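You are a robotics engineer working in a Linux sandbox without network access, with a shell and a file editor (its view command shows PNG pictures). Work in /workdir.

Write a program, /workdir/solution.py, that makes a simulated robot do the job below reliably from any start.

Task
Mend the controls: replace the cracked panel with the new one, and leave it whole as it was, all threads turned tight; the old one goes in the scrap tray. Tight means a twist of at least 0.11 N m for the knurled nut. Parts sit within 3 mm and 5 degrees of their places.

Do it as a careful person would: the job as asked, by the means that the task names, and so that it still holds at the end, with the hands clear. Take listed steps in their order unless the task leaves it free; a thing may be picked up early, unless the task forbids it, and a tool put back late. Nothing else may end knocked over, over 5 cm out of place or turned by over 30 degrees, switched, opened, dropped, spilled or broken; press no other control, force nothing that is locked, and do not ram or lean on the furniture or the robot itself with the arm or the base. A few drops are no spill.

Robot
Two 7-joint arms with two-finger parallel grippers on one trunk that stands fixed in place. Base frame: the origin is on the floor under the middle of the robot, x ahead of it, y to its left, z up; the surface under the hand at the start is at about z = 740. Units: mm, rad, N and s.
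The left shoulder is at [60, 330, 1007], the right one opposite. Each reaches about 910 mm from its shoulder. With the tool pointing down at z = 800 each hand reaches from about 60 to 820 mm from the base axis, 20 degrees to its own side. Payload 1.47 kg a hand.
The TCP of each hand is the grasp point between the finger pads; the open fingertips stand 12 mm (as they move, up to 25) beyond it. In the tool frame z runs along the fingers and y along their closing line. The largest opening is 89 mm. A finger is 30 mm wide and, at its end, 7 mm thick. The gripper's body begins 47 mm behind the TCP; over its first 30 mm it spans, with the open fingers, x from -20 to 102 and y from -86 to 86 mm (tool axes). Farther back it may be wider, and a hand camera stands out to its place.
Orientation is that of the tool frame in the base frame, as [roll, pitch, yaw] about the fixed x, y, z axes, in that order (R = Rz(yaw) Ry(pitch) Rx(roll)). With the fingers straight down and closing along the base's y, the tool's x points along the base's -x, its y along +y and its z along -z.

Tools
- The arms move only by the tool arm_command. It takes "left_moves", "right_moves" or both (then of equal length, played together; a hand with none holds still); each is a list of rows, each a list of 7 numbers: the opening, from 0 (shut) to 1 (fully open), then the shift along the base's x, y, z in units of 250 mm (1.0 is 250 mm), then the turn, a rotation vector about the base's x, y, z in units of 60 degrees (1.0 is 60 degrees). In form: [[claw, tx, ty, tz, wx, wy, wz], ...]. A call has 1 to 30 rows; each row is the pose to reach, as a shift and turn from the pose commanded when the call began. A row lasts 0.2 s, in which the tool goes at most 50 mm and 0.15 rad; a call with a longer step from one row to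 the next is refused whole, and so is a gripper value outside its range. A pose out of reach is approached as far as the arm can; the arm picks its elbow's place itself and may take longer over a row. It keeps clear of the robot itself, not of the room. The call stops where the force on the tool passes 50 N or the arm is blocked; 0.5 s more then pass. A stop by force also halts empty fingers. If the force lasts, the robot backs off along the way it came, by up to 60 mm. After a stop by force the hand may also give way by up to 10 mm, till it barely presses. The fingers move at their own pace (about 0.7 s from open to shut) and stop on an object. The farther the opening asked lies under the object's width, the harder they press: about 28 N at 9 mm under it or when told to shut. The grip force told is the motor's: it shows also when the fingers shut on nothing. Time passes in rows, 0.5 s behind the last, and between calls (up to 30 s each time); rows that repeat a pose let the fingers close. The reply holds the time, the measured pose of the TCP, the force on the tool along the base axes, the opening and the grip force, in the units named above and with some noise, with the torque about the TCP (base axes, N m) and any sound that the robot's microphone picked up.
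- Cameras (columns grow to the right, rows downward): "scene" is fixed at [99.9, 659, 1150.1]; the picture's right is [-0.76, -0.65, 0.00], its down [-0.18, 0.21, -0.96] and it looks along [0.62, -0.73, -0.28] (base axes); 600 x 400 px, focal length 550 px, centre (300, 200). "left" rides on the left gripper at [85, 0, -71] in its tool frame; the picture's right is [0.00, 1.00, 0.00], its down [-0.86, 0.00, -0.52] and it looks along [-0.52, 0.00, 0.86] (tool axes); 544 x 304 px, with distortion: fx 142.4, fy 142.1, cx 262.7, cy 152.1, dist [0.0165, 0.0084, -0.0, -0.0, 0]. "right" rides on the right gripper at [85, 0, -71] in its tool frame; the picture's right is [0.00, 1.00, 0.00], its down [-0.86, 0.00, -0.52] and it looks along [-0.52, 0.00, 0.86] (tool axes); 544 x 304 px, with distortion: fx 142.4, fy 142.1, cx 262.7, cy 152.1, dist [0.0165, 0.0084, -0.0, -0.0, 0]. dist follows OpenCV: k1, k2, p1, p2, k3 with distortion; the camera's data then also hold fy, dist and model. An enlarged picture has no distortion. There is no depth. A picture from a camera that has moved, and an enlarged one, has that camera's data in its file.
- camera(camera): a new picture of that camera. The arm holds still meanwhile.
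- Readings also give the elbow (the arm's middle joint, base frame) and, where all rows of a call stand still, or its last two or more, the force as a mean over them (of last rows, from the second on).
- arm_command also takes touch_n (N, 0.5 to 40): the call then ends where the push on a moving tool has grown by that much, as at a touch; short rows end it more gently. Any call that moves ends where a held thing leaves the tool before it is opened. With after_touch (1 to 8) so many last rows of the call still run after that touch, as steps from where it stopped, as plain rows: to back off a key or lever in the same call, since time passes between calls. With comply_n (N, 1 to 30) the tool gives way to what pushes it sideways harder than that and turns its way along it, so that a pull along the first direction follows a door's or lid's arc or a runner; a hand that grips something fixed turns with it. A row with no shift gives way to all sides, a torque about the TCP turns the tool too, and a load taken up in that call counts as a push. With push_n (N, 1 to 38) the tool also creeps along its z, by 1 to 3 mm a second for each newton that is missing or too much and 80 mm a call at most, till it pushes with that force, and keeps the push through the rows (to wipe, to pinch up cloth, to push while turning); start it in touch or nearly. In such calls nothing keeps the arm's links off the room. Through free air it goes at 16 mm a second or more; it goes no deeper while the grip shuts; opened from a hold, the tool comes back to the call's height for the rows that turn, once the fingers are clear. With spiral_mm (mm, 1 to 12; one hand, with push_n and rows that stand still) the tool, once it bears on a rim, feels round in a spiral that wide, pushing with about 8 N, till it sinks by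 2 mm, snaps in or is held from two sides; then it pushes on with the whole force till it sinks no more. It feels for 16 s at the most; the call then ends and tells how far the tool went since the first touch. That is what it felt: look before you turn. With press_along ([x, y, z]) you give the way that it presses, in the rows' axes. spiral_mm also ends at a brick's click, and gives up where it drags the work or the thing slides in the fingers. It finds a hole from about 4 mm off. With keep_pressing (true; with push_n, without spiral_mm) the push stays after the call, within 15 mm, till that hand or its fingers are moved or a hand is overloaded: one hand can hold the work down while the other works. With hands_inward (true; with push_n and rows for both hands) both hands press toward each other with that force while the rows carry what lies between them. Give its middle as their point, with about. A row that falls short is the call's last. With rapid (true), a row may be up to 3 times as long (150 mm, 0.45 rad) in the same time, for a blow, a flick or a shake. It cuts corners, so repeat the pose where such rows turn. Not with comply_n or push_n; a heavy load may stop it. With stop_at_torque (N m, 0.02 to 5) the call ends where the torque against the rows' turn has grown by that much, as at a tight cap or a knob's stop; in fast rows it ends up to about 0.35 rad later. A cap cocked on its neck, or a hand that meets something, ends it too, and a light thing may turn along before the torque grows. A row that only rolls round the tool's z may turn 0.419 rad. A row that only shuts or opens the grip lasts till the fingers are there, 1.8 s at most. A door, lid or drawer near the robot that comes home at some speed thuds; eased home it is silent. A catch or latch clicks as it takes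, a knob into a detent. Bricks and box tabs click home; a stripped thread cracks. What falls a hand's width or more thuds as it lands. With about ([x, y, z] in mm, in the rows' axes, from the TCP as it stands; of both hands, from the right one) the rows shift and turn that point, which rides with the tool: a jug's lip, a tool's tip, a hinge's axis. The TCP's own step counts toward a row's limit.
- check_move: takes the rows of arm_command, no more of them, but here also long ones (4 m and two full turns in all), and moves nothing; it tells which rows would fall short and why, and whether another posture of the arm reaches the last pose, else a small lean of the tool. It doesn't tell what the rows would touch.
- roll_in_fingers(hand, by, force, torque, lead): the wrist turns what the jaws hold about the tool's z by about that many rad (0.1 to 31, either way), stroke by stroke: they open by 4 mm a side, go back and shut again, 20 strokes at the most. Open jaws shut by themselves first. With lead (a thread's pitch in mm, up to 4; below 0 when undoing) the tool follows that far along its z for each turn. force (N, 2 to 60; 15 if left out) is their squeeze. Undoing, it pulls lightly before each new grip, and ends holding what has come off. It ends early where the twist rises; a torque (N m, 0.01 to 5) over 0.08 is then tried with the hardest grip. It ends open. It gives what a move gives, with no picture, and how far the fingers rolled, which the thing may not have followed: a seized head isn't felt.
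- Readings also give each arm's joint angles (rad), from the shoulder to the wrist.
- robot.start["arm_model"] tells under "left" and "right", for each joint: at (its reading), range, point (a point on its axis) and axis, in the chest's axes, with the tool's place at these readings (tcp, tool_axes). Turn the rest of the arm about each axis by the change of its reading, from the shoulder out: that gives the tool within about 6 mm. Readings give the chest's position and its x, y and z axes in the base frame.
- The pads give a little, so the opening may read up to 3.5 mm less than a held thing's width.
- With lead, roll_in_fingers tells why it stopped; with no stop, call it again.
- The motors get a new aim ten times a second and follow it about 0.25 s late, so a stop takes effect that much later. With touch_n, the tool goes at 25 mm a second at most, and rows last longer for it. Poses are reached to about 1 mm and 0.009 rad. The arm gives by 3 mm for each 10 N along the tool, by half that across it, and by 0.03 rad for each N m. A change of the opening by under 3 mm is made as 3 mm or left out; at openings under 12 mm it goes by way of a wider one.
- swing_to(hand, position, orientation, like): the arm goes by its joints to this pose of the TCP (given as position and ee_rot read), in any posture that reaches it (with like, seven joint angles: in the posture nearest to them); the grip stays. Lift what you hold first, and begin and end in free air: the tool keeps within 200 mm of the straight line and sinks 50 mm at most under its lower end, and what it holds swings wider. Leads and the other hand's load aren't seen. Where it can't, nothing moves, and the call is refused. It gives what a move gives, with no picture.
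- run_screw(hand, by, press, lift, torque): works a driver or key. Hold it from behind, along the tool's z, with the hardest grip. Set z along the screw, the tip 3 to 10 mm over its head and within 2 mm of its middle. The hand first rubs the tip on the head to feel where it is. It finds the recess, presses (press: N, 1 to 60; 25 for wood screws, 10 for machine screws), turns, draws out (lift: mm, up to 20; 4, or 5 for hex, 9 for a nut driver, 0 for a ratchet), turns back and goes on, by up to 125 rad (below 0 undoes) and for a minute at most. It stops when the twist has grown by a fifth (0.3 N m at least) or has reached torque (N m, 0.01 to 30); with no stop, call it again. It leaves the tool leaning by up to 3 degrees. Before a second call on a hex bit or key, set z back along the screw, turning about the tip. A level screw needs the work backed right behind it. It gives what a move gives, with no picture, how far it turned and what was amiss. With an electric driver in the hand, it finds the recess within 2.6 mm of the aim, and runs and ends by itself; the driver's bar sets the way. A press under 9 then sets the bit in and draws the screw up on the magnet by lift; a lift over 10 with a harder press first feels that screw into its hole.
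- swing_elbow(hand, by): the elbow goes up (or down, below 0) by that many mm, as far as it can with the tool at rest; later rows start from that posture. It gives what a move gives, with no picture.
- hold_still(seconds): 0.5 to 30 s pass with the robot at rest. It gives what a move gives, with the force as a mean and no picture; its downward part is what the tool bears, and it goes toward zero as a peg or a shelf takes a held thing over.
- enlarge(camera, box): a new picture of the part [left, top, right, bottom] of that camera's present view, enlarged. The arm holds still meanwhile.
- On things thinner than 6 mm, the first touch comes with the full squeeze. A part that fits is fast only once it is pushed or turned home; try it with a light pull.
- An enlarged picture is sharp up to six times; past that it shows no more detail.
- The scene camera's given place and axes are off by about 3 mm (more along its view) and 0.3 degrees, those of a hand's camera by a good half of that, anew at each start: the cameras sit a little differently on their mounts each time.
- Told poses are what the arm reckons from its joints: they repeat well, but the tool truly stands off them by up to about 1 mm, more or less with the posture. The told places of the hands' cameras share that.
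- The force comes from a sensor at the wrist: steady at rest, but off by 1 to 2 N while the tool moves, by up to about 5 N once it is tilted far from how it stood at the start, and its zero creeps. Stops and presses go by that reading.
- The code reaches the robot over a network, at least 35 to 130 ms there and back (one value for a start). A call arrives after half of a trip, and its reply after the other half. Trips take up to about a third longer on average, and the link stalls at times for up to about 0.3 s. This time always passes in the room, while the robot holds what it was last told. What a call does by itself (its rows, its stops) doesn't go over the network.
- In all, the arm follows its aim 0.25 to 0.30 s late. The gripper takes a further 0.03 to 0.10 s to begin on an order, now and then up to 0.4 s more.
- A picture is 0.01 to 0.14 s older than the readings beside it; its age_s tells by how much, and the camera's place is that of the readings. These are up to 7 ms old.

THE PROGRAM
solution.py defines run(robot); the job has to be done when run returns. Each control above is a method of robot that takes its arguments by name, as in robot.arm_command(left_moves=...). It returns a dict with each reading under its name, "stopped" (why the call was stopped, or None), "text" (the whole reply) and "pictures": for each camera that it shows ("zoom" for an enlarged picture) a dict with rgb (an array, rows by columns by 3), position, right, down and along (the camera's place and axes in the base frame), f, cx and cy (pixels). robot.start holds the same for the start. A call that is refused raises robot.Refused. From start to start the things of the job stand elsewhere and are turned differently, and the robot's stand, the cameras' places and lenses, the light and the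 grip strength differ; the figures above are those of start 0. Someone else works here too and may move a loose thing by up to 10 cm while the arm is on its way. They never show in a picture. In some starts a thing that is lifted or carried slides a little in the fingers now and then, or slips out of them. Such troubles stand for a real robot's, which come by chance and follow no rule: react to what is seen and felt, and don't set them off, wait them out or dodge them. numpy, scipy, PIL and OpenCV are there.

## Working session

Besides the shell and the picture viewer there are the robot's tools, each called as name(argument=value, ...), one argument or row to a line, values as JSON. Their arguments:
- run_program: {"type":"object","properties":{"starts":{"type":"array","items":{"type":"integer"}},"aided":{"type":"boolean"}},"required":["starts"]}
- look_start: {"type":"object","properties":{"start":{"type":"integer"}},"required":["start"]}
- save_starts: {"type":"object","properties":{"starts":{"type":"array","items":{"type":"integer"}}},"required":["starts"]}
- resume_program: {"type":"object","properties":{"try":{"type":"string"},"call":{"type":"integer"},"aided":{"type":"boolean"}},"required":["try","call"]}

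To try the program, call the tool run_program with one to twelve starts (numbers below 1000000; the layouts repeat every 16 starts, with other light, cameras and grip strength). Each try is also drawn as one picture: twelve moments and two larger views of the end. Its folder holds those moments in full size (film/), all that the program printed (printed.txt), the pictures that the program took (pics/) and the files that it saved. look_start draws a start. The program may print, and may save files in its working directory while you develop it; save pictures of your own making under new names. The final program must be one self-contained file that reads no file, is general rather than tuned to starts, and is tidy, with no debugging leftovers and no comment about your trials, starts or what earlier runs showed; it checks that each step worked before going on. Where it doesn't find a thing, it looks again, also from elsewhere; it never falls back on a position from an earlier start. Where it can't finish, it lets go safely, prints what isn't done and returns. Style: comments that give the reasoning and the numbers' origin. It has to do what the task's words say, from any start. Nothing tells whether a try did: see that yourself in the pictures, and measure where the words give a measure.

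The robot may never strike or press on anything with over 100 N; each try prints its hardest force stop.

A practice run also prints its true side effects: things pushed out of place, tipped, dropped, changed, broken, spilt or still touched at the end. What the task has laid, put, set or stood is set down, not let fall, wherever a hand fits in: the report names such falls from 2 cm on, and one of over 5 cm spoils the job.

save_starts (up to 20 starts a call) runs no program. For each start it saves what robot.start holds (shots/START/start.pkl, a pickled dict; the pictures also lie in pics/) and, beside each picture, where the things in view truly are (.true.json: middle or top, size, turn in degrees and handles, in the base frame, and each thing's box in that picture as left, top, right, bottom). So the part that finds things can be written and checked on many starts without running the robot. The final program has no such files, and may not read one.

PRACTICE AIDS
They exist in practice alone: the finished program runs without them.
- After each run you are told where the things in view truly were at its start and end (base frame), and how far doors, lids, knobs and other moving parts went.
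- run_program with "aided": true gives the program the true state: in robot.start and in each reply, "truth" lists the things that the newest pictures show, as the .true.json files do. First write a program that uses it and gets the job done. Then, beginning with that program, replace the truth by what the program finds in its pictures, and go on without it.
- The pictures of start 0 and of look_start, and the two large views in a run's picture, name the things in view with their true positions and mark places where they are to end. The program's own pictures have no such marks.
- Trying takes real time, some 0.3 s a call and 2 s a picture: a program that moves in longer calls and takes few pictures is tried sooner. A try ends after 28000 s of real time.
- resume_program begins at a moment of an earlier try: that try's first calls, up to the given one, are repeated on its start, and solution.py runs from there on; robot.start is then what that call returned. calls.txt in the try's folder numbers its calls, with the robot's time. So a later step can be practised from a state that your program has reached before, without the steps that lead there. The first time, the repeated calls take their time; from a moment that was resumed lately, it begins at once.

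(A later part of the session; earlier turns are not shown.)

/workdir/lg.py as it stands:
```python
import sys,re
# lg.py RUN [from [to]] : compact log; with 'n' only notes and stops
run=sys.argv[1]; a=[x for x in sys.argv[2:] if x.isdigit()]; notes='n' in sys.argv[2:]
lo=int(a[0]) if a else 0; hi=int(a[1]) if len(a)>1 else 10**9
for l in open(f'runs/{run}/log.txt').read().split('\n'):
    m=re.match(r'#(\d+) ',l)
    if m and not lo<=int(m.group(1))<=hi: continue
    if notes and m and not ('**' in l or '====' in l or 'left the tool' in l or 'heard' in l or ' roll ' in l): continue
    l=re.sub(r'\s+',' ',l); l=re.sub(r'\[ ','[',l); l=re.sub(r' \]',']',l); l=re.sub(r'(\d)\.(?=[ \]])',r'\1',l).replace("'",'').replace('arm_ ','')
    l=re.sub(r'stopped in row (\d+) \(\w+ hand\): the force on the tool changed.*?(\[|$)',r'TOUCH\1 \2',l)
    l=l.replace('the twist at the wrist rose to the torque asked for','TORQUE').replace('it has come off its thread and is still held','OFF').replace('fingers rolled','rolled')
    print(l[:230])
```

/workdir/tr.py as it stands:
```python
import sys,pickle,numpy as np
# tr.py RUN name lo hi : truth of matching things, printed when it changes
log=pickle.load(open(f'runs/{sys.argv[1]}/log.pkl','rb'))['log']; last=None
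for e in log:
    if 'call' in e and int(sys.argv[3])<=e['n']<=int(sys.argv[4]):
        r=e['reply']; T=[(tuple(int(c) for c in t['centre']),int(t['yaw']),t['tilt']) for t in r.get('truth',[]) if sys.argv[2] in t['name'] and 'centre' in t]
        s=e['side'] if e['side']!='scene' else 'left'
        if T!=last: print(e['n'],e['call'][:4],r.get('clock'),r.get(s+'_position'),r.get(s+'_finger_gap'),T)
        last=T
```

```bash
cd /workdir && python lg.py 018_start5 48 58 | cut -c1-175 | head -14; python lg.py 018_start5 73 78 | cut -c1-175| head -7; python tr.py 018_start5 knob 47 60 | cut -c1-200; python tr.py 018_start5 knob 72 82 | cut -c1-200; echo; python lg.py 018_start13 194 201 | cut -c1-175 | head -12
```

```text
#48 98.2 l 25 [27.18 45.14 -28.88] p=[507.6 56.2 860.8] yaw=165.5 t=[-3 -3] f=[-0.1 0 -0.3] gap=88.4 
#49 100.0 l 6 [3.79 5.49 -4.02] p=[511.6 60.8 856.9] yaw=-171.7 t=[-3 1] f=[0.3 -0.3 -0.4] gap=88.4 
#50 101.7 l 3 [0 0 0] p=[511.6 60.8 856.9] yaw=-171.7 t=[-3 1] f=[0.2 0.1 -0.2] gap=36.0 
#51 105.7 l 17 [-0 -0 -81.42] {touch_n: 5.0} p=[511.9 60.6 775.8] yaw=-171.7 t=[-3 1] f=[0.1 0.2 -0.3] gap=36.0 
#52 107.1 l 4 [-0 -0 -7.32] {touch_n: 4.0} p=[511.4 61.8 768] yaw=-171.7 t=[-3 1] f=[-0.2 0.3 0.1] gap=36.0 
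#53 108.8 l 3 [0 0 0] p=[511.4 61.7 768.2] yaw=-171.7 t=[-3 1] f=[-0.2 0.2 0] gap=22.8 
#54 111.2 l 9 [0 0 18] p=[511.6 61.6 786.2] yaw=-171.7 t=[-3 1] f=[-0.2 0.1 -0.6] gap=22.8 
#55 113.4 l 8 [0 0 70.58] p=[512.2 61.3 856.9] yaw=-171.7 t=[-3 1] f=[0 0.1 -0.2] gap=22.8 
#56 115.8 l 9 [-50.69 58.8 -0.12] p=[460.8 120.1 856.5] yaw=-171.7 t=[5 2] f=[0.2 0 -0.6] gap=22.8 
#57 120.5 l 20 [-0 -0 -95.44] {touch_n: 6.0} p=[460.5 120.7 768.2] yaw=-171.7 t=[3 4] f=[-0.1 0.5 0.8] gap=22.8 TOUCH20 
#57 ** SAY Once more, as the knob does not come to rest where it should.
#58 123.0 l 9 [0 0 88.58] p=[461 120 856.9] yaw=-171.7 t=[2 -3] f=[0 0.2 -0.4] gap=22.8 
Traceback (most recent call last):
 File "solution.py", line 1383, in run
#73 157.2 l 25 [26.73 45.74 -29.5] p=[498.7 69.6 860.7] yaw=165.4 t=[-4 -5] f=[-0.2 0.1 -0.5] gap=88.7 
#74 159.0 l 6 [2.98 5.97 -3.92] p=[501.6 75.3 857.1] yaw=-171.6 t=[2 4] f=[-0.4 0.2 -0.3] gap=88.7 
#75 160.8 l 3 [0 0 0] p=[501.6 75.3 857.2] yaw=-171.6 t=[2 4] f=[-0.1 0 0.1] gap=36.7 
#76 164.9 l 17 [-0 -0 -81.66] {touch_n: 5.0} p=[501.3 75.1 774.9] yaw=-171.6 t=[0 4] f=[0.1 0.2 0.1] gap=36.7 
#77 166.3 l 4 [-0 -0 -6.36] {touch_n: 4.0} p=[501.7 75.7 767.9] yaw=-171.6 t=[2 4] f=[-0.1 0.1 -0.2] gap=36.7 
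#78 167.9 l 3 [0 0 0] p=[501.6 75.7 768] yaw=-171.6 t=[2 4] f=[0 0.3 0] gap=0.0 
#78 ** SAY Once more, as the jaws did not get the knob.
47 enla None None None [((628, 151, 805), -90, 0), ((511, 61, 749), -180, 180)]
53 arm_ 108.8 [511.4, 61.7, 768.2] 22.8 [((628, 151, 805), -90, 0), ((511, 61, 749), -180, 179)]
54 arm_ 111.2 [511.6, 61.6, 786.2] 22.8 [((628, 151, 805), -90, 0), ((511, 62, 767), -180, 179)]
55 arm_ 113.4 [512.2, 61.3, 856.9] 22.8 [((628, 151, 805), -90, 0), ((512, 61, 838), -180, 179)]
56 arm_ 115.8 [460.8, 120.1, 856.5] 22.8 [((628, 151, 805), -90, 0), ((461, 120, 837), -180, 179)]
57 arm_ 120.5 [460.5, 120.7, 768.2] 22.8 [((628, 151, 805), -90, 0), ((460, 121, 749), 180, 180)]
58 arm_ 123.0 [461.0, 120.0, 856.9] 22.8 [((628, 151, 805), -90, 0), ((461, 120, 838), 180, 180)]
59 arm_ 125.2 [501.2, 75.1, 856.1] 22.8 [((628, 151, 805), -90, 0), ((501, 75, 837), 180, 180)]
60 arm_ 129.2 [501.2, 75.0, 780.2] 22.8 [((628, 151, 805), -90, 0), ((501, 75, 761), 180, 180)]
72 enla None None None [((628, 151, 805), -90, 0), ((501, 75, 749), 180, 180)]
76 arm_ 164.9 [501.3, 75.1, 774.9] 36.7 [((628, 151, 805), -90, 0), ((525, -19, 749), 179, 180)]

#194 enlarge {camera: left, box: [187, 42, 432, 179]}
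#194 ** holes [691.24 -24.71 755.76] [-0.98 0.2 -0.01] [0.82 0.16 0.19] off[-0.8 -0.7 -2.2] tilt0 yaw-11
#194 ** grip [30 0.000 1]
#195 958.0 l 25 [5.72 57.87 -33.12] p=[656.4 -55.4 878.5] yaw=59.6 t=[115 197] f=[0.1 -0.6 0.4] gap=88.9 [left hand out of reach, approached as far as the arm can: row 8 (row 
#196 958.8 l 18 [5.42 36.57 -21.42] p=[655.3 -54.1 877.6] yaw=62.1 t=[103 190] f=[0 -0.4 0.2] gap=88.9 [left hand out of reach, approached as far as the arm can: row 1 (row 1:
#197 959.7 l 17 [6.52 35.27 -20.52] p=[653.9 -51.3 875.6] yaw=65.9 t=[89 190] f=[0.1 -0.5 0.2] gap=88.9 [left hand out of reach, approached as far as the arm can: row 1 (row 1
#198 960.6 l 17 [7.92 32.47 -18.52] p=[651.9 -48.7 874.8] yaw=69.7 t=[71 187] f=[0.4 -0.3 -0.1] gap=88.9 [left hand out of reach, approached as far as the arm can: row 1 (row 
#199 961.4 l 16 [9.92 29.87 -17.72] p=[650.9 -46 873.6] yaw=73.7 t=[60 190] f=[0 -0.5 0.2] gap=88.9 [left hand out of reach, approached as far as the arm can: row 1 (row 1: th
#200 962.2 l 16 [10.92 27.17 -16.52] p=[650.1 -44.7 872.9] yaw=77.6 t=[43 175] f=[0 -0.2 -0.1] gap=88.9 [left hand out of reach, approached as far as the arm can: row 1 (row 1
#201 963.0 l 15 [11.72 25.87 -15.82] p=[650 -43 872.3] yaw=81.2 t=[37 174] f=[-0.2 -0.2 0] gap=88.9 [left hand out of reach, approached as far as the arm can: row 1 (row 1: th
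#201 ** SAY Once more, as the left hand does not get to [662 -19 857].
Traceback (most recent call last):
```

```bash
cd /workdir && ls && wc -l src/*.py && cat src/a_head.py src/b_vision.py
```

```text
build.py
devlib.py
dist.py
exp.py
lastp.py
lg.py
mont.py
old
ov.py
pics
rolls.py
runs
shots
solution.py
src
start0
t1.py
t2.py
t3.py
t4.py
t_col.py
t_ex.py
t_sv.py
tmp
tr.py
vis0.py
x_lean.py
x_settle.py
  117 src/a_head.py
  138 src/b_vision.py
  178 src/bb_outline.py
  155 src/c_arm.py
  277 src/d_scene.py
  187 src/e_hands.py
  254 src/f_job.py
   86 src/z_dev.py
 1392 total
"""Replace the guitar's cracked control panel.

The work follows the leaflet backwards and then forwards: pull off the two knobs
and the switch tip, undo the three nuts, lay the cracked panel in the scrap tray,
lower the new panel over the posts, turn the nuts tight, and press the knobs and
the tip on till they click.  Loose parts wait on the bench meanwhile.

The left hand does the looking and the fine work; the right one, which is nearer
to the tray, takes the cracked panel away.  Every step checks its result and can
start over from whatever state a slip or a moved part has left behind.

Units: mm, N, N m, rad.
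"""
from collections import namedtuple
from functools import partial

import cv2
import numpy as np
from scipy.optimize import least_squares
from scipy.spatial import cKDTree
from scipy.spatial.transform import Rotation

# ---- The things, as measured in close pictures and by touch -------------------
BENCH_Z = 740.0                       # as told; replaced by the height that is felt
BODY_H = 40.0                         # the guitar's top over the bench
PANEL_L, PANEL_W, PANEL_H = 160.0, 42.0, 8.0
HOLES = np.array([-54.0, 6.0, 56.0])  # from a panel's middle: knob, knob, switch
HOLE_R = 4.5
TRAY_L, TRAY_W, TRAY_H, TRAY_FLOOR = 210.0, 95.0, 25.0, 4.0
# Heights over the guitar's top.  A cap that is home has its foot at the thread's top.
THREAD_TOP, SHAFT_TOP = 16.0, 28.0
SHAFT_R, THREAD_R = [2.95, 2.95, 2.2], 3.9
PITCH = 1.25
KNOB_DISC_R = 7.53                    # a knob bears a bright disc on its black top

# `grip` is the TCP's height over a held thing's foot: the fingertips end 2.6 mm
# short of a cap's foot and 1 mm short of the others'.
Kind = namedtuple("Kind", "name width height grip")
KNOB = Kind("knob", 22.8, 18.0, 28.0)
TIP = Kind("switch tip", 12.4, 21.0, 28.0)
NUT = Kind("nut", 16.2, 6.0, 26.4)
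OLD_PANEL = Kind("cracked panel", PANEL_W, PANEL_H, 24.8)
NEW_PANEL = Kind("new panel", PANEL_W, PANEL_H, 24.8)
CAPS = [KNOB, KNOB, TIP]

# ---- The robot ----------------------------------------------------------------
FULL_GAP = 88.8
PAD_HALF_WIDTH = 15.0
# The fingers swing on links: how far the tips stand beyond the TCP at each opening.
TIP_GAPS = [0.0, 12.0, 23.0, 30.0, 42.0, 60.0, 88.8]
TIP_LENGTHS = [24.3, 25.3, 25.4, 25.0, 23.8, 21.2, 12.4]
# From the arm model: the wrist lies 247 behind the TCP and 76 off the tool's axis,
# and at most 649 from the shoulder; a nearly straight elbow tracks badly.
WRIST_BACK, WRIST_SIDE, WRIST_REACH = 247.0, 76.0, 630.0
# The last joint's winding at which the camera, on the robot's side, looks outward.
OUTWARD = 0.65
UP = np.array([0.0, 0.0, 1.0])


class Mishap(Exception):
    """A step went wrong in a way that another try may mend."""


class Unfinished(Exception):
    """The job cannot go on."""


class Part:
    """A thing to be handled, and what is known of its whereabouts."""

    def __init__(self, kind, post=None, fitted=True):
        self.kind, self.post = kind, post
        self.fitted = fitted      # it is in its place on the guitar
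        self.parked = False       # it was left standing on the bench
        self.centre = None        # where it was last seen or held
        self.axis = UP            # toward its top; on a panel, toward the switch's hole


def tip_length(gap):
    return float(np.interp(gap, TIP_GAPS, TIP_LENGTHS))


def heading(angle):
    return np.array([np.cos(angle), np.sin(angle), 0.0])


def bearing(vector):
    return float(np.arctan2(vector[1], vector[0]))


def unit(vector):
    return vector / np.linalg.norm(vector)


def wrap(angle):
    return (angle + np.pi) % (2 * np.pi) - np.pi


def at(point, z):
    return np.array([point[0], point[1], z], float)


def apart(a, b):
    """Distance as seen from above."""
    return float(np.hypot(a[0] - b[0], a[1] - b[1]))


def grid(pitch, count):
    """Level offsets, up to `count` steps each way, the nearest first."""
    steps = range(-count, count + 1)
    return sorted((pitch * np.array([x, y, 0.0]) for x in steps for y in steps), key=np.linalg.norm)


def tool_axes(yaw, lean=0.0):
    """Fingers down.  heading(yaw) points away from the hand's camera, the jaws
    close across it, and a lean takes the wrist that way."""
    return Rotation.from_euler("yz", [lean, yaw]).as_matrix() @ np.diag([-1.0, 1.0, -1.0])


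# ---- Pictures, and finding things roughly by their colour ---------------------
class View:
    """A picture with its camera; `mount` corrects the told place and axes."""

    def __init__(self, picture, mount=np.zeros(6), grey=np.ones(3)):
        self.picture = picture
        told = np.array([picture["right"], picture["down"], picture["along"]], float)
        self.eye = np.array(picture["position"], float) + mount[:3] @ told
        self.axes = Rotation.from_rotvec(mount[3:]).as_matrix() @ told
        self.grey = np.asarray(grey, np.float32)
        self.known_slopes = {}

    def rgb(self):
        """Colours relative to the bench's grey, which takes out light and cast."""
        return self.picture["rgb"].astype(np.float32) / self.grey

    def slopes(self, around, blur):
        """Relative change of each colour per mm, along the columns and along the rows."""
        size = max(round(self.pixel_size(around), 2), 0.01)
        if (size, blur) not in self.known_slopes:
            # The offset keeps the grain of dark areas from counting as edges.
            smooth = cv2.GaussianBlur(np.log(self.rgb() + 0.25), (0, 0), max(0.8, blur / size))
            self.known_slopes[size, blur] = [np.ascontiguousarray(slope / size)
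                                             for slope in np.gradient(smooth, axis=(1, 0))]
        return self.known_slopes[size, blur]

    def project(self, points):
        lens = self.picture
        local = (np.asarray(points, float) - self.eye) @ self.axes.T
        xy = local[..., :2] / np.maximum(local[..., 2:], 1.0)
        if lens.get("dist") is not None:
            r2 = (xy ** 2).sum(-1, keepdims=True)
            xy = xy * (1 + lens["dist"][0] * r2 + lens["dist"][1] * r2 ** 2)
        return xy * [lens["f"], lens.get("fy", lens["f"])] + [lens["cx"] - 0.5, lens["cy"] - 0.5]

    def pixel_size(self, point):
        return float((np.asarray(point) - self.eye) @ self.axes[2]) / self.picture["f"]

    def sample(self, points, *images):
        """Values of each image where a 2-D array of points shows; 0 outside of it."""
        uv = np.clip(self.project(points), -9.0, 9000.0).astype(np.float32)
        return [cv2.remap(image, uv, None, cv2.INTER_LINEAR) for image in images]

    def miss(self, point, other):
        """By how much the line of sight through the point passes the other one."""
        return float(np.linalg.norm(np.cross(unit(point - self.eye), other - self.eye)))


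def crossing(views, points):
    """Where the lines of sight through these points, one in each view, meet."""
    sights = [unit(point - view.eye) for view, point in zip(views, points)]
    across = [np.eye(3) - np.outer(sight, sight) for sight in sights]
    return np.linalg.solve(sum(across), sum(matrix @ view.eye for matrix, view in zip(across, views)))


class Plan:
    """A view redrawn to scale from above, true for what lies at the centre's height."""

    def __init__(self, view, centre, half, scale):
        steps = np.arange(-round(half / scale), round(half / scale) + 1) * scale
        x, y = np.meshgrid(centre[0] + steps, centre[1] + steps)
        self.points = np.dstack([x, y, np.full_like(x, centre[2])])
        self.scale = scale
        self.rgb, = view.sample(self.points, view.rgb())
        r, g, b = np.moveaxis(self.rgb + 0.02, 2, 0)
        self.bright = self.rgb.mean(2)
        lit = self.bright > 0.35
        # The limits lie about halfway between the colours of the things.
        self.teal = lit & (g > 1.45 * r) & (b > 1.3 * r)
        self.tan = lit & (g > 1.3 * b) & (r > g) & (r < 1.5 * g)
        self.orange = lit & (r > 1.55 * g) & (g > 1.6 * b)
        self.red = lit & (r > 1.7 * g) & (g < 1.4 * b)
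        self.neutral = lit & (abs(np.log(r / g)) < 0.17) & (abs(np.log(b / g)) < 0.17)

    def edges(self):
        """Where a colour changes by over 4 % in one step, which grain and soft shadows don't."""
        smooth = cv2.GaussianBlur(np.log(self.rgb + 0.25), (0, 0), 1.2)
        return np.hypot(*np.gradient(smooth, axis=(0, 1))).max(2) > 0.04

    def room(self):
        """How far the bare bench extends around each point."""
        bare = self.neutral & ~self.edges()
        return cv2.distanceTransform(np.pad(bare, 1).astype(np.uint8), cv2.DIST_L2, 5)[1:-1, 1:-1] * self.scale

    def round_kernel(self, diameter):
        size = 2 * int(diameter / self.scale / 2) + 1
        return cv2.getStructuringElement(cv2.MORPH_ELLIPSE, (size, size))

    def bars(self, mask, bridge, length, width, slack):
        """The patches that are within `slack` of that size, with gaps up to `bridge` closed."""
        closed = cv2.morphologyEx(mask.astype(np.uint8), cv2.MORPH_CLOSE, self.round_kernel(bridge))
        count, labels, stats, _ = cv2.connectedComponentsWithStats(closed)
        found = []
        for label in range(1, count):
            if stats[label, cv2.CC_STAT_AREA] * self.scale ** 2 < 0.3 * length * width:
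                continue
            patch = labels == label
            middle, sides, degrees = cv2.minAreaRect(self.points[patch][:, :2].astype(np.float32))
            misfit = max(abs(max(sides) - length), 2 * abs(min(sides) - width))
            if misfit < slack:
                direction = np.radians(degrees + (90 if sides[1] > sides[0] else 0))
                found.append(Bar(misfit, at(middle, self.points[0, 0, 2]), direction, max(sides), patch))
        return sorted(found, key=lambda bar: bar.misfit)

    def around(self, patch, margin):
        return cv2.dilate(patch.astype(np.uint8), self.round_kernel(2 * margin)).astype(bool)


Bar = namedtuple("Bar", "misfit middle direction length patch")


def bench_grey(picture, hand):
    """The bench fills most of what a hand's camera sees under the hand."""
    pixels = Plan(View(picture), at(hand, BENCH_Z), 250, 5).rgb.reshape(-1, 3)
    high, low = pixels.max(1), pixels.min(1)
    return np.median(pixels[(high > 50) & (low > 0.62 * high)], axis=0)


def find_controls(plan):
    """The tan panel on the teal body: its middle and the direction of the orange tip."""
    for bar in plan.bars(plan.tan, 26, PANEL_L, PANEL_W, 40):
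        tip = plan.points[plan.around(bar.patch, 20) & plan.orange]
        if plan.teal[plan.around(bar.patch, 12) & ~bar.patch].mean() > 0.4 and len(tip) >= 5:
            backward = (np.median(tip, axis=0) - bar.middle) @ heading(bar.direction) < 0
            return bar.middle, bar.direction + np.pi * backward
    return None


def find_panel(view, kind, around, half):
    """A loose panel as a Bar; the slack allows for its unknown height and slope."""
    plan = Plan(view, around, half, 2.0)
    # The white one is 1.3 to 1.8 times as bright as the bench, by shadows and overexposure.
    masks = [plan.tan] if kind is OLD_PANEL else [plan.neutral & (plan.bright > level)
                                                  for level in (1.1, 1.2, 1.3, 1.4, 1.55)]
    bars = [bar for mask in masks for bar in plan.bars(mask, 14, PANEL_L, PANEL_W, 45)]
    return min(bars, key=lambda bar: bar.misfit, default=None)
```

```bash
cd /workdir && cat src/bb_outline.py src/c_arm.py
```

```text
# ---- Finding things exactly by their outlines ---------------------------------
# An outline has rows of point, tangent, outward direction and sign.  The sign is +1
# where the inside is brighter, -1 where darker, and 0 where it may be either.
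def circle(radius, height, sign=0, middle=0.0, spread=np.pi, count=36):
    """An arc around the upright, `spread` to either side of the bearing `middle`."""
    angles = middle + spread * (np.arange(count) * 2 + 1 - count) / count
    outward = np.c_[np.cos(angles), np.sin(angles), np.zeros(count)]
    return np.c_[outward * radius + UP * height, np.cross(UP, outward), outward, np.full(count, sign)]


def near_arc(radius, height, sight, count=14):
    return circle(radius, height, 0, bearing(-sight), 1.2, count)


def far_arc(radius, height, sight, count=14):
    return circle(radius, height, 0, bearing(sight), 1.2, count)


def flanks(radius, low, high, sight, count=6, taper=0.0):
    """The two straight edges that an upright cylinder or cone shows."""
    sides = [heading(bearing(sight) + turn) for turn in (np.pi / 2, -np.pi / 2)]
    return np.array([[*(side * (radius - taper * height) + UP * height), *UP, *side, 0]
                     for side in sides for height in np.linspace(low, high, count)])


def dome(radius, height, sight):
    """The upper half of what a ball with its centre at that height shows."""
    side = heading(bearing(sight) - np.pi / 2)
    angles = np.linspace(0, np.pi, 24)[:, None]
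    outward = side * np.cos(angles) + np.cross(side, sight) * np.sin(angles)
    return np.c_[UP * height + radius * outward, np.cross(sight, outward), outward, np.zeros(len(angles))]


def placed(outline, shift, turn=np.zeros(3)):
    vectors = Rotation.from_rotvec(turn).apply(outline[:, :9].reshape(-1, 3)).reshape(-1, 9)
    return np.c_[vectors[:, :3] + shift, vectors[:, 3:], outline[:, 9]]


def part_outline(kind, sight, axis=UP):
    """A knob, tip or nut with its centre at the origin and its top toward `axis`."""
    turn = np.arccos(axis[2]) * heading(bearing(axis) + np.pi / 2)
    sight = Rotation.from_rotvec(-turn).apply(unit(sight))
    from_top = sight[2] < 0
    foot_arc, top_arc = (near_arc, far_arc) if from_top else (far_arc, near_arc)
    if kind is KNOB:
        pieces = [foot_arc(11.1, 0.0, sight), top_arc(10.1, 17.0, sight), flanks(11.1, 2, 15, sight, taper=0.06)]
        if sight[2] < -0.3:
            pieces.append(circle(KNOB_DISC_R, KNOB.height, +1))
    elif kind is TIP:
        pieces = [foot_arc(6.0, 0.0, sight), dome(6.0, TIP.height - 6.0, sight), flanks(6.0, 2, 13, sight)]
    else:
        face = NUT.height if from_top else 0.0
        pieces = [circle(8.1, face), circle(4.1, face, count=24), near_arc(8.2, NUT.height - face, sight, 18)]
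    return placed(placed(np.concatenate(pieces), -UP * kind.height / 2), 0.0, turn)


def post_outline(index, sight, cap_on, nut_on):
    """A post with what is on it; the origin lies on the guitar's top."""
    if cap_on:
        return placed(part_outline(CAPS[index], sight), UP * (THREAD_TOP + CAPS[index].height / 2))
    radius = SHAFT_R[index]
    shaft = np.r_[circle(radius - 1.05, SHAFT_TOP, count=20), circle(radius, SHAFT_TOP - 1, count=20),
                  flanks(radius, 18, 26.5, sight, 8)]
    if nut_on:
        top = PANEL_H + NUT.height
        return np.r_[shaft, circle(8.1, top, count=24), near_arc(4.1, top, sight, 10)]
    return np.r_[shaft, flanks(THREAD_R, 9, 15, sight), near_arc(THREAD_R + 0.1, PANEL_H, sight, 10)]


def edge_share(view, slopes, outline, places):
    """For each place, how much of the outline lies on edges that run its way (-1 to 1).

    Edges across the outline count against it, so that knurls and grain give nothing,
    and strength saturates at about 8 % a mm, so that glints don't outvote shape.
    """
    points, tangents, outward, signs = outline[:, :3], outline[:, 3:6], outline[:, 6:9], outline[:, 9]
    there = places.mean(0) + points
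    uv = view.project(there)
    along = view.project(there + 0.1 * tangents) - uv
    normals = along[:, ::-1] * [1, -1] / (np.linalg.norm(along, axis=1, keepdims=True) + 1e-9)
    normals *= np.sign(((view.project(there + 0.1 * outward) - uv) * normals).sum(1))[:, None]
    nu, nv = normals.T[..., None].astype(np.float32)
    shares = []
    for batch in np.array_split(places, len(places) // 2000 + 1):
        du, dv = view.sample(batch[:, None] + points, *slopes)
        outwards, lengthwise = du * nu + dv * nv, du * nv - dv * nu
        edge, cross = (np.sqrt((values ** 2).mean(-1)) for values in (outwards, lengthwise))
        directed = np.where(signs == 0, edge, -signs * outwards.mean(-1))
        shares.append(((directed - cross) / (np.hypot(edge, cross) + 0.08)).mean(1))
    return np.concatenate(shares)


def match(view, outline, guess, slides, hinge=np.zeros(3), coarse=False):
    """Fit an outline whose origin is near `guess`.  It may shift by each vector of
    `slides` and turn by the rotation vector `hinge`, at the most and either way.

    Returns the origin's best place, the angle turned and the edge_share() there.
    """
    # Rounds of (window, step) in mm; the first step is under twice the blur, or edges slip through.
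    blur, rounds = (0.6, [(np.inf, 1.1), (0.8, 0.4)]) if coarse else (0.25, [(np.inf, 0.45), (0.45, 0.15), (0.1, 0.05)])
    slopes = view.slopes(guess, blur)
    pivot = outline[:, :3].mean(0)
    centred = placed(outline, -pivot)
    uv = view.project(guess + outline[:, :3])
    extremes = [placed(centred, slide) for slide in slides] + [placed(centred, 0.0, hinge)]
    # How far each freedom moves the outline in the picture, in mm: that sets its steps.
    travels = [np.linalg.norm(view.project(guess + pivot + extreme[:, :3]) - uv, axis=1).max()
               * view.pixel_size(guess) + 1e-9 for extreme in extremes]
    best = np.zeros(len(travels))
    for window, step in rounds:
        counts = [int(min(travel, window) / step + 0.5) for travel in travels]
        *shifts, turns = [share + np.arange(-count, count + 1) * step / travel
                          for share, count, travel in zip(best, counts, travels)]
        shifts = np.stack(np.meshgrid(*shifts), -1).reshape(-1, len(slides))
        places = guess + pivot + shifts @ np.array(slides)
        scores = np.array([edge_share(view, slopes, placed(centred, 0.0, turn * hinge), places) for turn in turns])
        turn, shift = np.unravel_index(scores.argmax(), scores.shape)
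        best = np.r_[shifts[shift], turns[turn]]
    origin = places[shift] - Rotation.from_rotvec(best[-1] * hinge).apply(pivot)
    return origin, float(best[-1] * np.linalg.norm(hinge)), float(scores.max())


def level(span):
    return [np.array([span, 0.0, 0.0]), np.array([0.0, span, 0.0])]


def find_posts(view, middle, direction, cap_on, nut_on, span):
    """All three posts are fitted as one, so that no glint can draw one of them off."""
    offsets = [heading(direction) * hole for hole in HOLES]
    sights = [middle + offset + UP * 22 - view.eye for offset in offsets]
    outline = np.concatenate([placed(post_outline(i, sights[i], cap_on[i], nut_on[i]), offsets[i]) for i in range(3)])
    middle, turned, score = match(view, outline, middle, level(span), UP * span / 100)
    return middle, direction + turned, score


def find_holes(view, kind, bar):
    """Where a panel's three holes show, in their order along the Bar found before."""
    seen = find_panel(view, kind, bar.middle, 130)
    if seen is None:
        return None
    along = heading(seen.direction) * np.sign(np.cos(seen.direction - bar.direction)) * seen.length / PANEL_L
    fits = [match(view, circle(HOLE_R, 0.0, -1), seen.middle + along * station, level(12)) for station in (-55, 0, 55)]
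    return [hole for hole, _, _ in fits]


def postures(kind, count=24):
    """The ways in which a part comes to rest; a nut is alike at both ends."""
    sideways = [heading(2 * np.pi * turn / count) for turn in range(count // 2 if kind is NUT else count)]
    return [UP] + [-UP] * (kind is KNOB) + sideways


def find_loose(views, kind, guess, span, axes, coarse=False):
    """The posture that suits all views best: its score, axis and place in each view."""
    found = []
    for axis in axes:
        fits = [match(view, part_outline(kind, guess - view.eye, axis), guess, level(span), coarse=coarse)
                for view in views]
        found.append((np.mean([score for _, _, score in fits]), axis, [place for place, _, _ in fits]))
    return max(found, key=lambda fit: fit[0])


def sightings(view, kind, tile, bench):
    """Scores and places of what is most like the part in a tile of 96 mm, on the bench
    or on the guitar; only cells with edges in them are worth the search."""
    found = []
    for z in (bench + 8, bench + BODY_H + 12):
        plan = Plan(view, at(tile, z), 48, 1.0)
        edges = plan.edges()
        for row in range(0, 96, 24):
            for column in range(0, 96, 24):
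                if edges[row:row + 24, column:column + 24].sum() > 20:
                    cell = plan.points[row + 12, column + 12]
                    _, _, (place,) = find_loose([view], kind, cell, 12, postures(kind), coarse=True)
                    score, _, (place,) = find_loose([view], kind, place, 1, postures(kind, 48))
                    found.append((score, place))
    return sorted(found, key=lambda sighting: -sighting[0])


# ---- One arm ------------------------------------------------------------------
class Arm:
    """Every move is reckoned from the measured pose, so errors do not add up."""

    def __init__(self, robot, side):
        self.robot, self.side = robot, side
        self.sign = 1.0 if side == "left" else -1.0
        self.shoulder = np.array([60.0, 330.0 * self.sign, 1007.0])
        self.load = None          # the Part in the jaws
        self.opening, self.lean = FULL_GAP, 0.0
        self.read(robot.start)
        picture = robot.start["pictures"][side]
        self.mount, self.grey = np.zeros(6), bench_grey(picture, self.position)
        self.lens = {key: value for key, value in picture.items() if key != "rgb"}
        self.lens_pose = (self.position, self.axes)

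    def read(self, reply):
        self.position = np.array(reply[self.side + "_position"], float)
        self.axes = Rotation.from_euler("xyz", reply[self.side + "_ee_rot"]).as_matrix()
        self.force = np.array(reply[self.side + "_force"], float)
        self.gap = float(reply[self.side + "_finger_gap"])
        self.last_joint = float(reply[self.side + "_joint angles"][6])
        self.yaw = bearing(self.axes[:, 1]) - np.pi / 2
        self.stopped = reply.get("stopped") or ""
        return reply

    def winding(self, position, yaw):
        """How far the last joint is wound there, 0 to 2 pi; it reads about 3.2 less."""
        return (self.sign * (yaw - bearing(position - self.shoulder))) % (2 * np.pi)

    def yaw_for(self, position, winding):
        return bearing(position - self.shoulder) + self.sign * winding

    def spare_reach(self, position, yaw, lean=0.0):
        """What is left of the arm's reach at this pose; below 0 where it can't go."""
        if abs(self.winding(position, yaw) - np.pi) > 2.8:
            return -np.inf
        along = tool_axes(yaw, lean)[:, 2]
        span = position - WRIST_BACK * along - self.shoulder
        axial = span @ along
        radial = np.linalg.norm(span - axial * along)
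        return WRIST_REACH - np.hypot(radial - WRIST_SIDE, axial)

    def command(self, steps, **options):
        """Play rows of (shift, rotation vector) at the present opening."""
        rows = [[self.opening / FULL_GAP, *map(float, np.r_[shift / 250.0, turn / (np.pi / 3)])]
                for shift, turn in steps]
        self.read(self.robot.arm_command(**{self.side + "_moves": rows}, **options))
        if self.load:
            kind = self.load.kind
            self.load.centre = self.position + self.axes[:, 2] * (kind.grip - kind.height / 2)
            # The pads give by up to 3.5 mm.
            if self.gap < kind.width - 4.5:
                self.load = None
                raise Mishap(f"the {kind.name} slipped out of the fingers")

    def glide(self, position, yaw, gain):
        """That share of a straight move; the turn goes the way the last joint allows."""
        turn = wrap(yaw - self.yaw)
        if abs(turn) > 0.1:
            wound = self.last_joint + 3.2
            wound += wrap(self.winding(self.position, self.yaw) - wound)
            swing = wrap(bearing(position - self.shoulder) - bearing(self.position - self.shoulder))
            turn = self.sign * (self.winding(position, yaw) - wound) + swing
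        tilt = Rotation.from_matrix(tool_axes(yaw - turn, self.lean) @ self.axes.T).as_rotvec()
        shift = position - self.position
        # A row may go 50 mm and 0.15 rad, and 22 such rows turn by less than pi.
        # Loads go slowly, so that one that slips is not flung away.
        count = int(max(np.linalg.norm(shift) / (15 if self.load else 40),
                        np.hypot(turn, np.linalg.norm(tilt)) / 0.135)) + 1
        shares = gain * np.arange(1, min(count, 22) + 1) / count
        turns = [Rotation.from_rotvec(UP * turn * share) * Rotation.from_rotvec(tilt * share) for share in shares]
        steps = [(shift * share, rotation.as_rotvec()) for share, rotation in zip(shares, turns)]
        # Rows at rest let the arm settle: a picture is older than the readings.
        self.command(steps + steps[-1:] * 3)

    def move(self, position, yaw=None, lean=0.0, within=2.5):
        """Go through free air, keeping yaw and lean if no yaw is given.

        It corrects until the TCP is there: a pose out of reach falls short without a
        word, and the joints stick and then overshoot, so small errors are halved.
        """
        if yaw is None:
            yaw = self.yaw
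        else:
            self.lean = lean
        for attempt in range(8):
            miss = np.linalg.norm((position - self.position) * [1.0, 1.0, 0.6])
            slant = Rotation.from_matrix(tool_axes(yaw, self.lean) @ self.axes.T).magnitude()
            if miss < within and slant < 0.007 + within / 200:
                return
            if attempt < 7:
                self.glide(position, yaw, 0.55 if miss < 1.5 and slant < 0.02 else 1.0)
                # In free air the force reads up to about 6 N.
                if self.stopped or np.linalg.norm(self.force) > 12:
                    raise Mishap(f"the {self.side} hand met something on its way")
        if miss > within + 2.5 or slant > 0.05:
            raise Mishap(f"the {self.side} hand does not get to {np.round(position)}")

    def shift(self, rise, stride=1.0, rest=0, **options):
        """Go straight up or down by `stride` a row, and stand still for `rest` rows."""
        count = int(np.clip(np.ceil(abs(rise) / stride), 1, 30 - rest))
        shares = np.minimum(np.arange(1, count + rest + 1) / count, 1.0)
        self.command([(UP * rise * share, np.zeros(3)) for share in shares], **options)

    def press(self, force, **options):
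        self.shift(0.0, rest=9, push_n=force, **options)

    def feel_down(self, z, force, stride=1.0):
        """Sink toward that height; tells whether something was touched on the way."""
        self.shift(z - self.position[2], stride, touch_n=force)
        return bool(self.stopped)

    def set_gap(self, gap, **options):
        self.load = None
        gap = float(min(gap, FULL_GAP))
        if abs(gap - self.opening) > 1.0:
            self.opening = gap
            self.shift(0.0, rest=2, **options)

    def grasp(self, part, **options):
        self.set_gap(0.0, **options)
        if not -3.5 < self.gap - part.kind.width < 2.5:
            raise Mishap(f"the jaws did not get the {part.kind.name}")
        self.load, part.fitted = part, False

    def roll(self, by, **options):
        """Roll what is between the jaws, and tell how far."""
        reply = self.read(self.robot.roll_in_fingers(hand=self.side, by=float(by), **options))
        self.opening = 0.0 if "still held" in self.stopped else self.gap
        return float(reply["fingers rolled"])

    def look(self):
        reply = self.robot.camera(camera=self.side)
        return View(reply["pictures"][self.side], self.mount, self.grey)

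    def look_at(self, points, margin):
        """An enlarged picture of these points with that many mm around them."""
        position, axes = self.lens_pose
        carry = self.axes @ axes.T
        now = {key: carry @ self.lens[key] for key in ("right", "down", "along")}
        now["position"] = self.position + carry @ (self.lens["position"] - position)
        view = View({**self.lens, **now, "dist": None}, self.mount)
        uv = view.project(points)
        pad = np.array([[margin / max(view.pixel_size(point), 0.1)] for point in points])
        low, high = (uv - pad).min(0), (uv + pad).max(0)
        # The camera's own proportions, at six times at the most: more adds no detail.
        frame = np.array([544.0, 304.0])
        size = frame * np.clip(((high - low) / frame).max(), 1 / 6, 1.0)
        corner = np.clip((low + high - size) / 2, 0.0, frame - size)
        box = [int(round(value)) for value in (*corner, *(corner + size))]
        reply = self.robot.enlarge(camera=self.side, box=box)
        return View(reply["pictures"]["zoom"], self.mount, self.grey)
```

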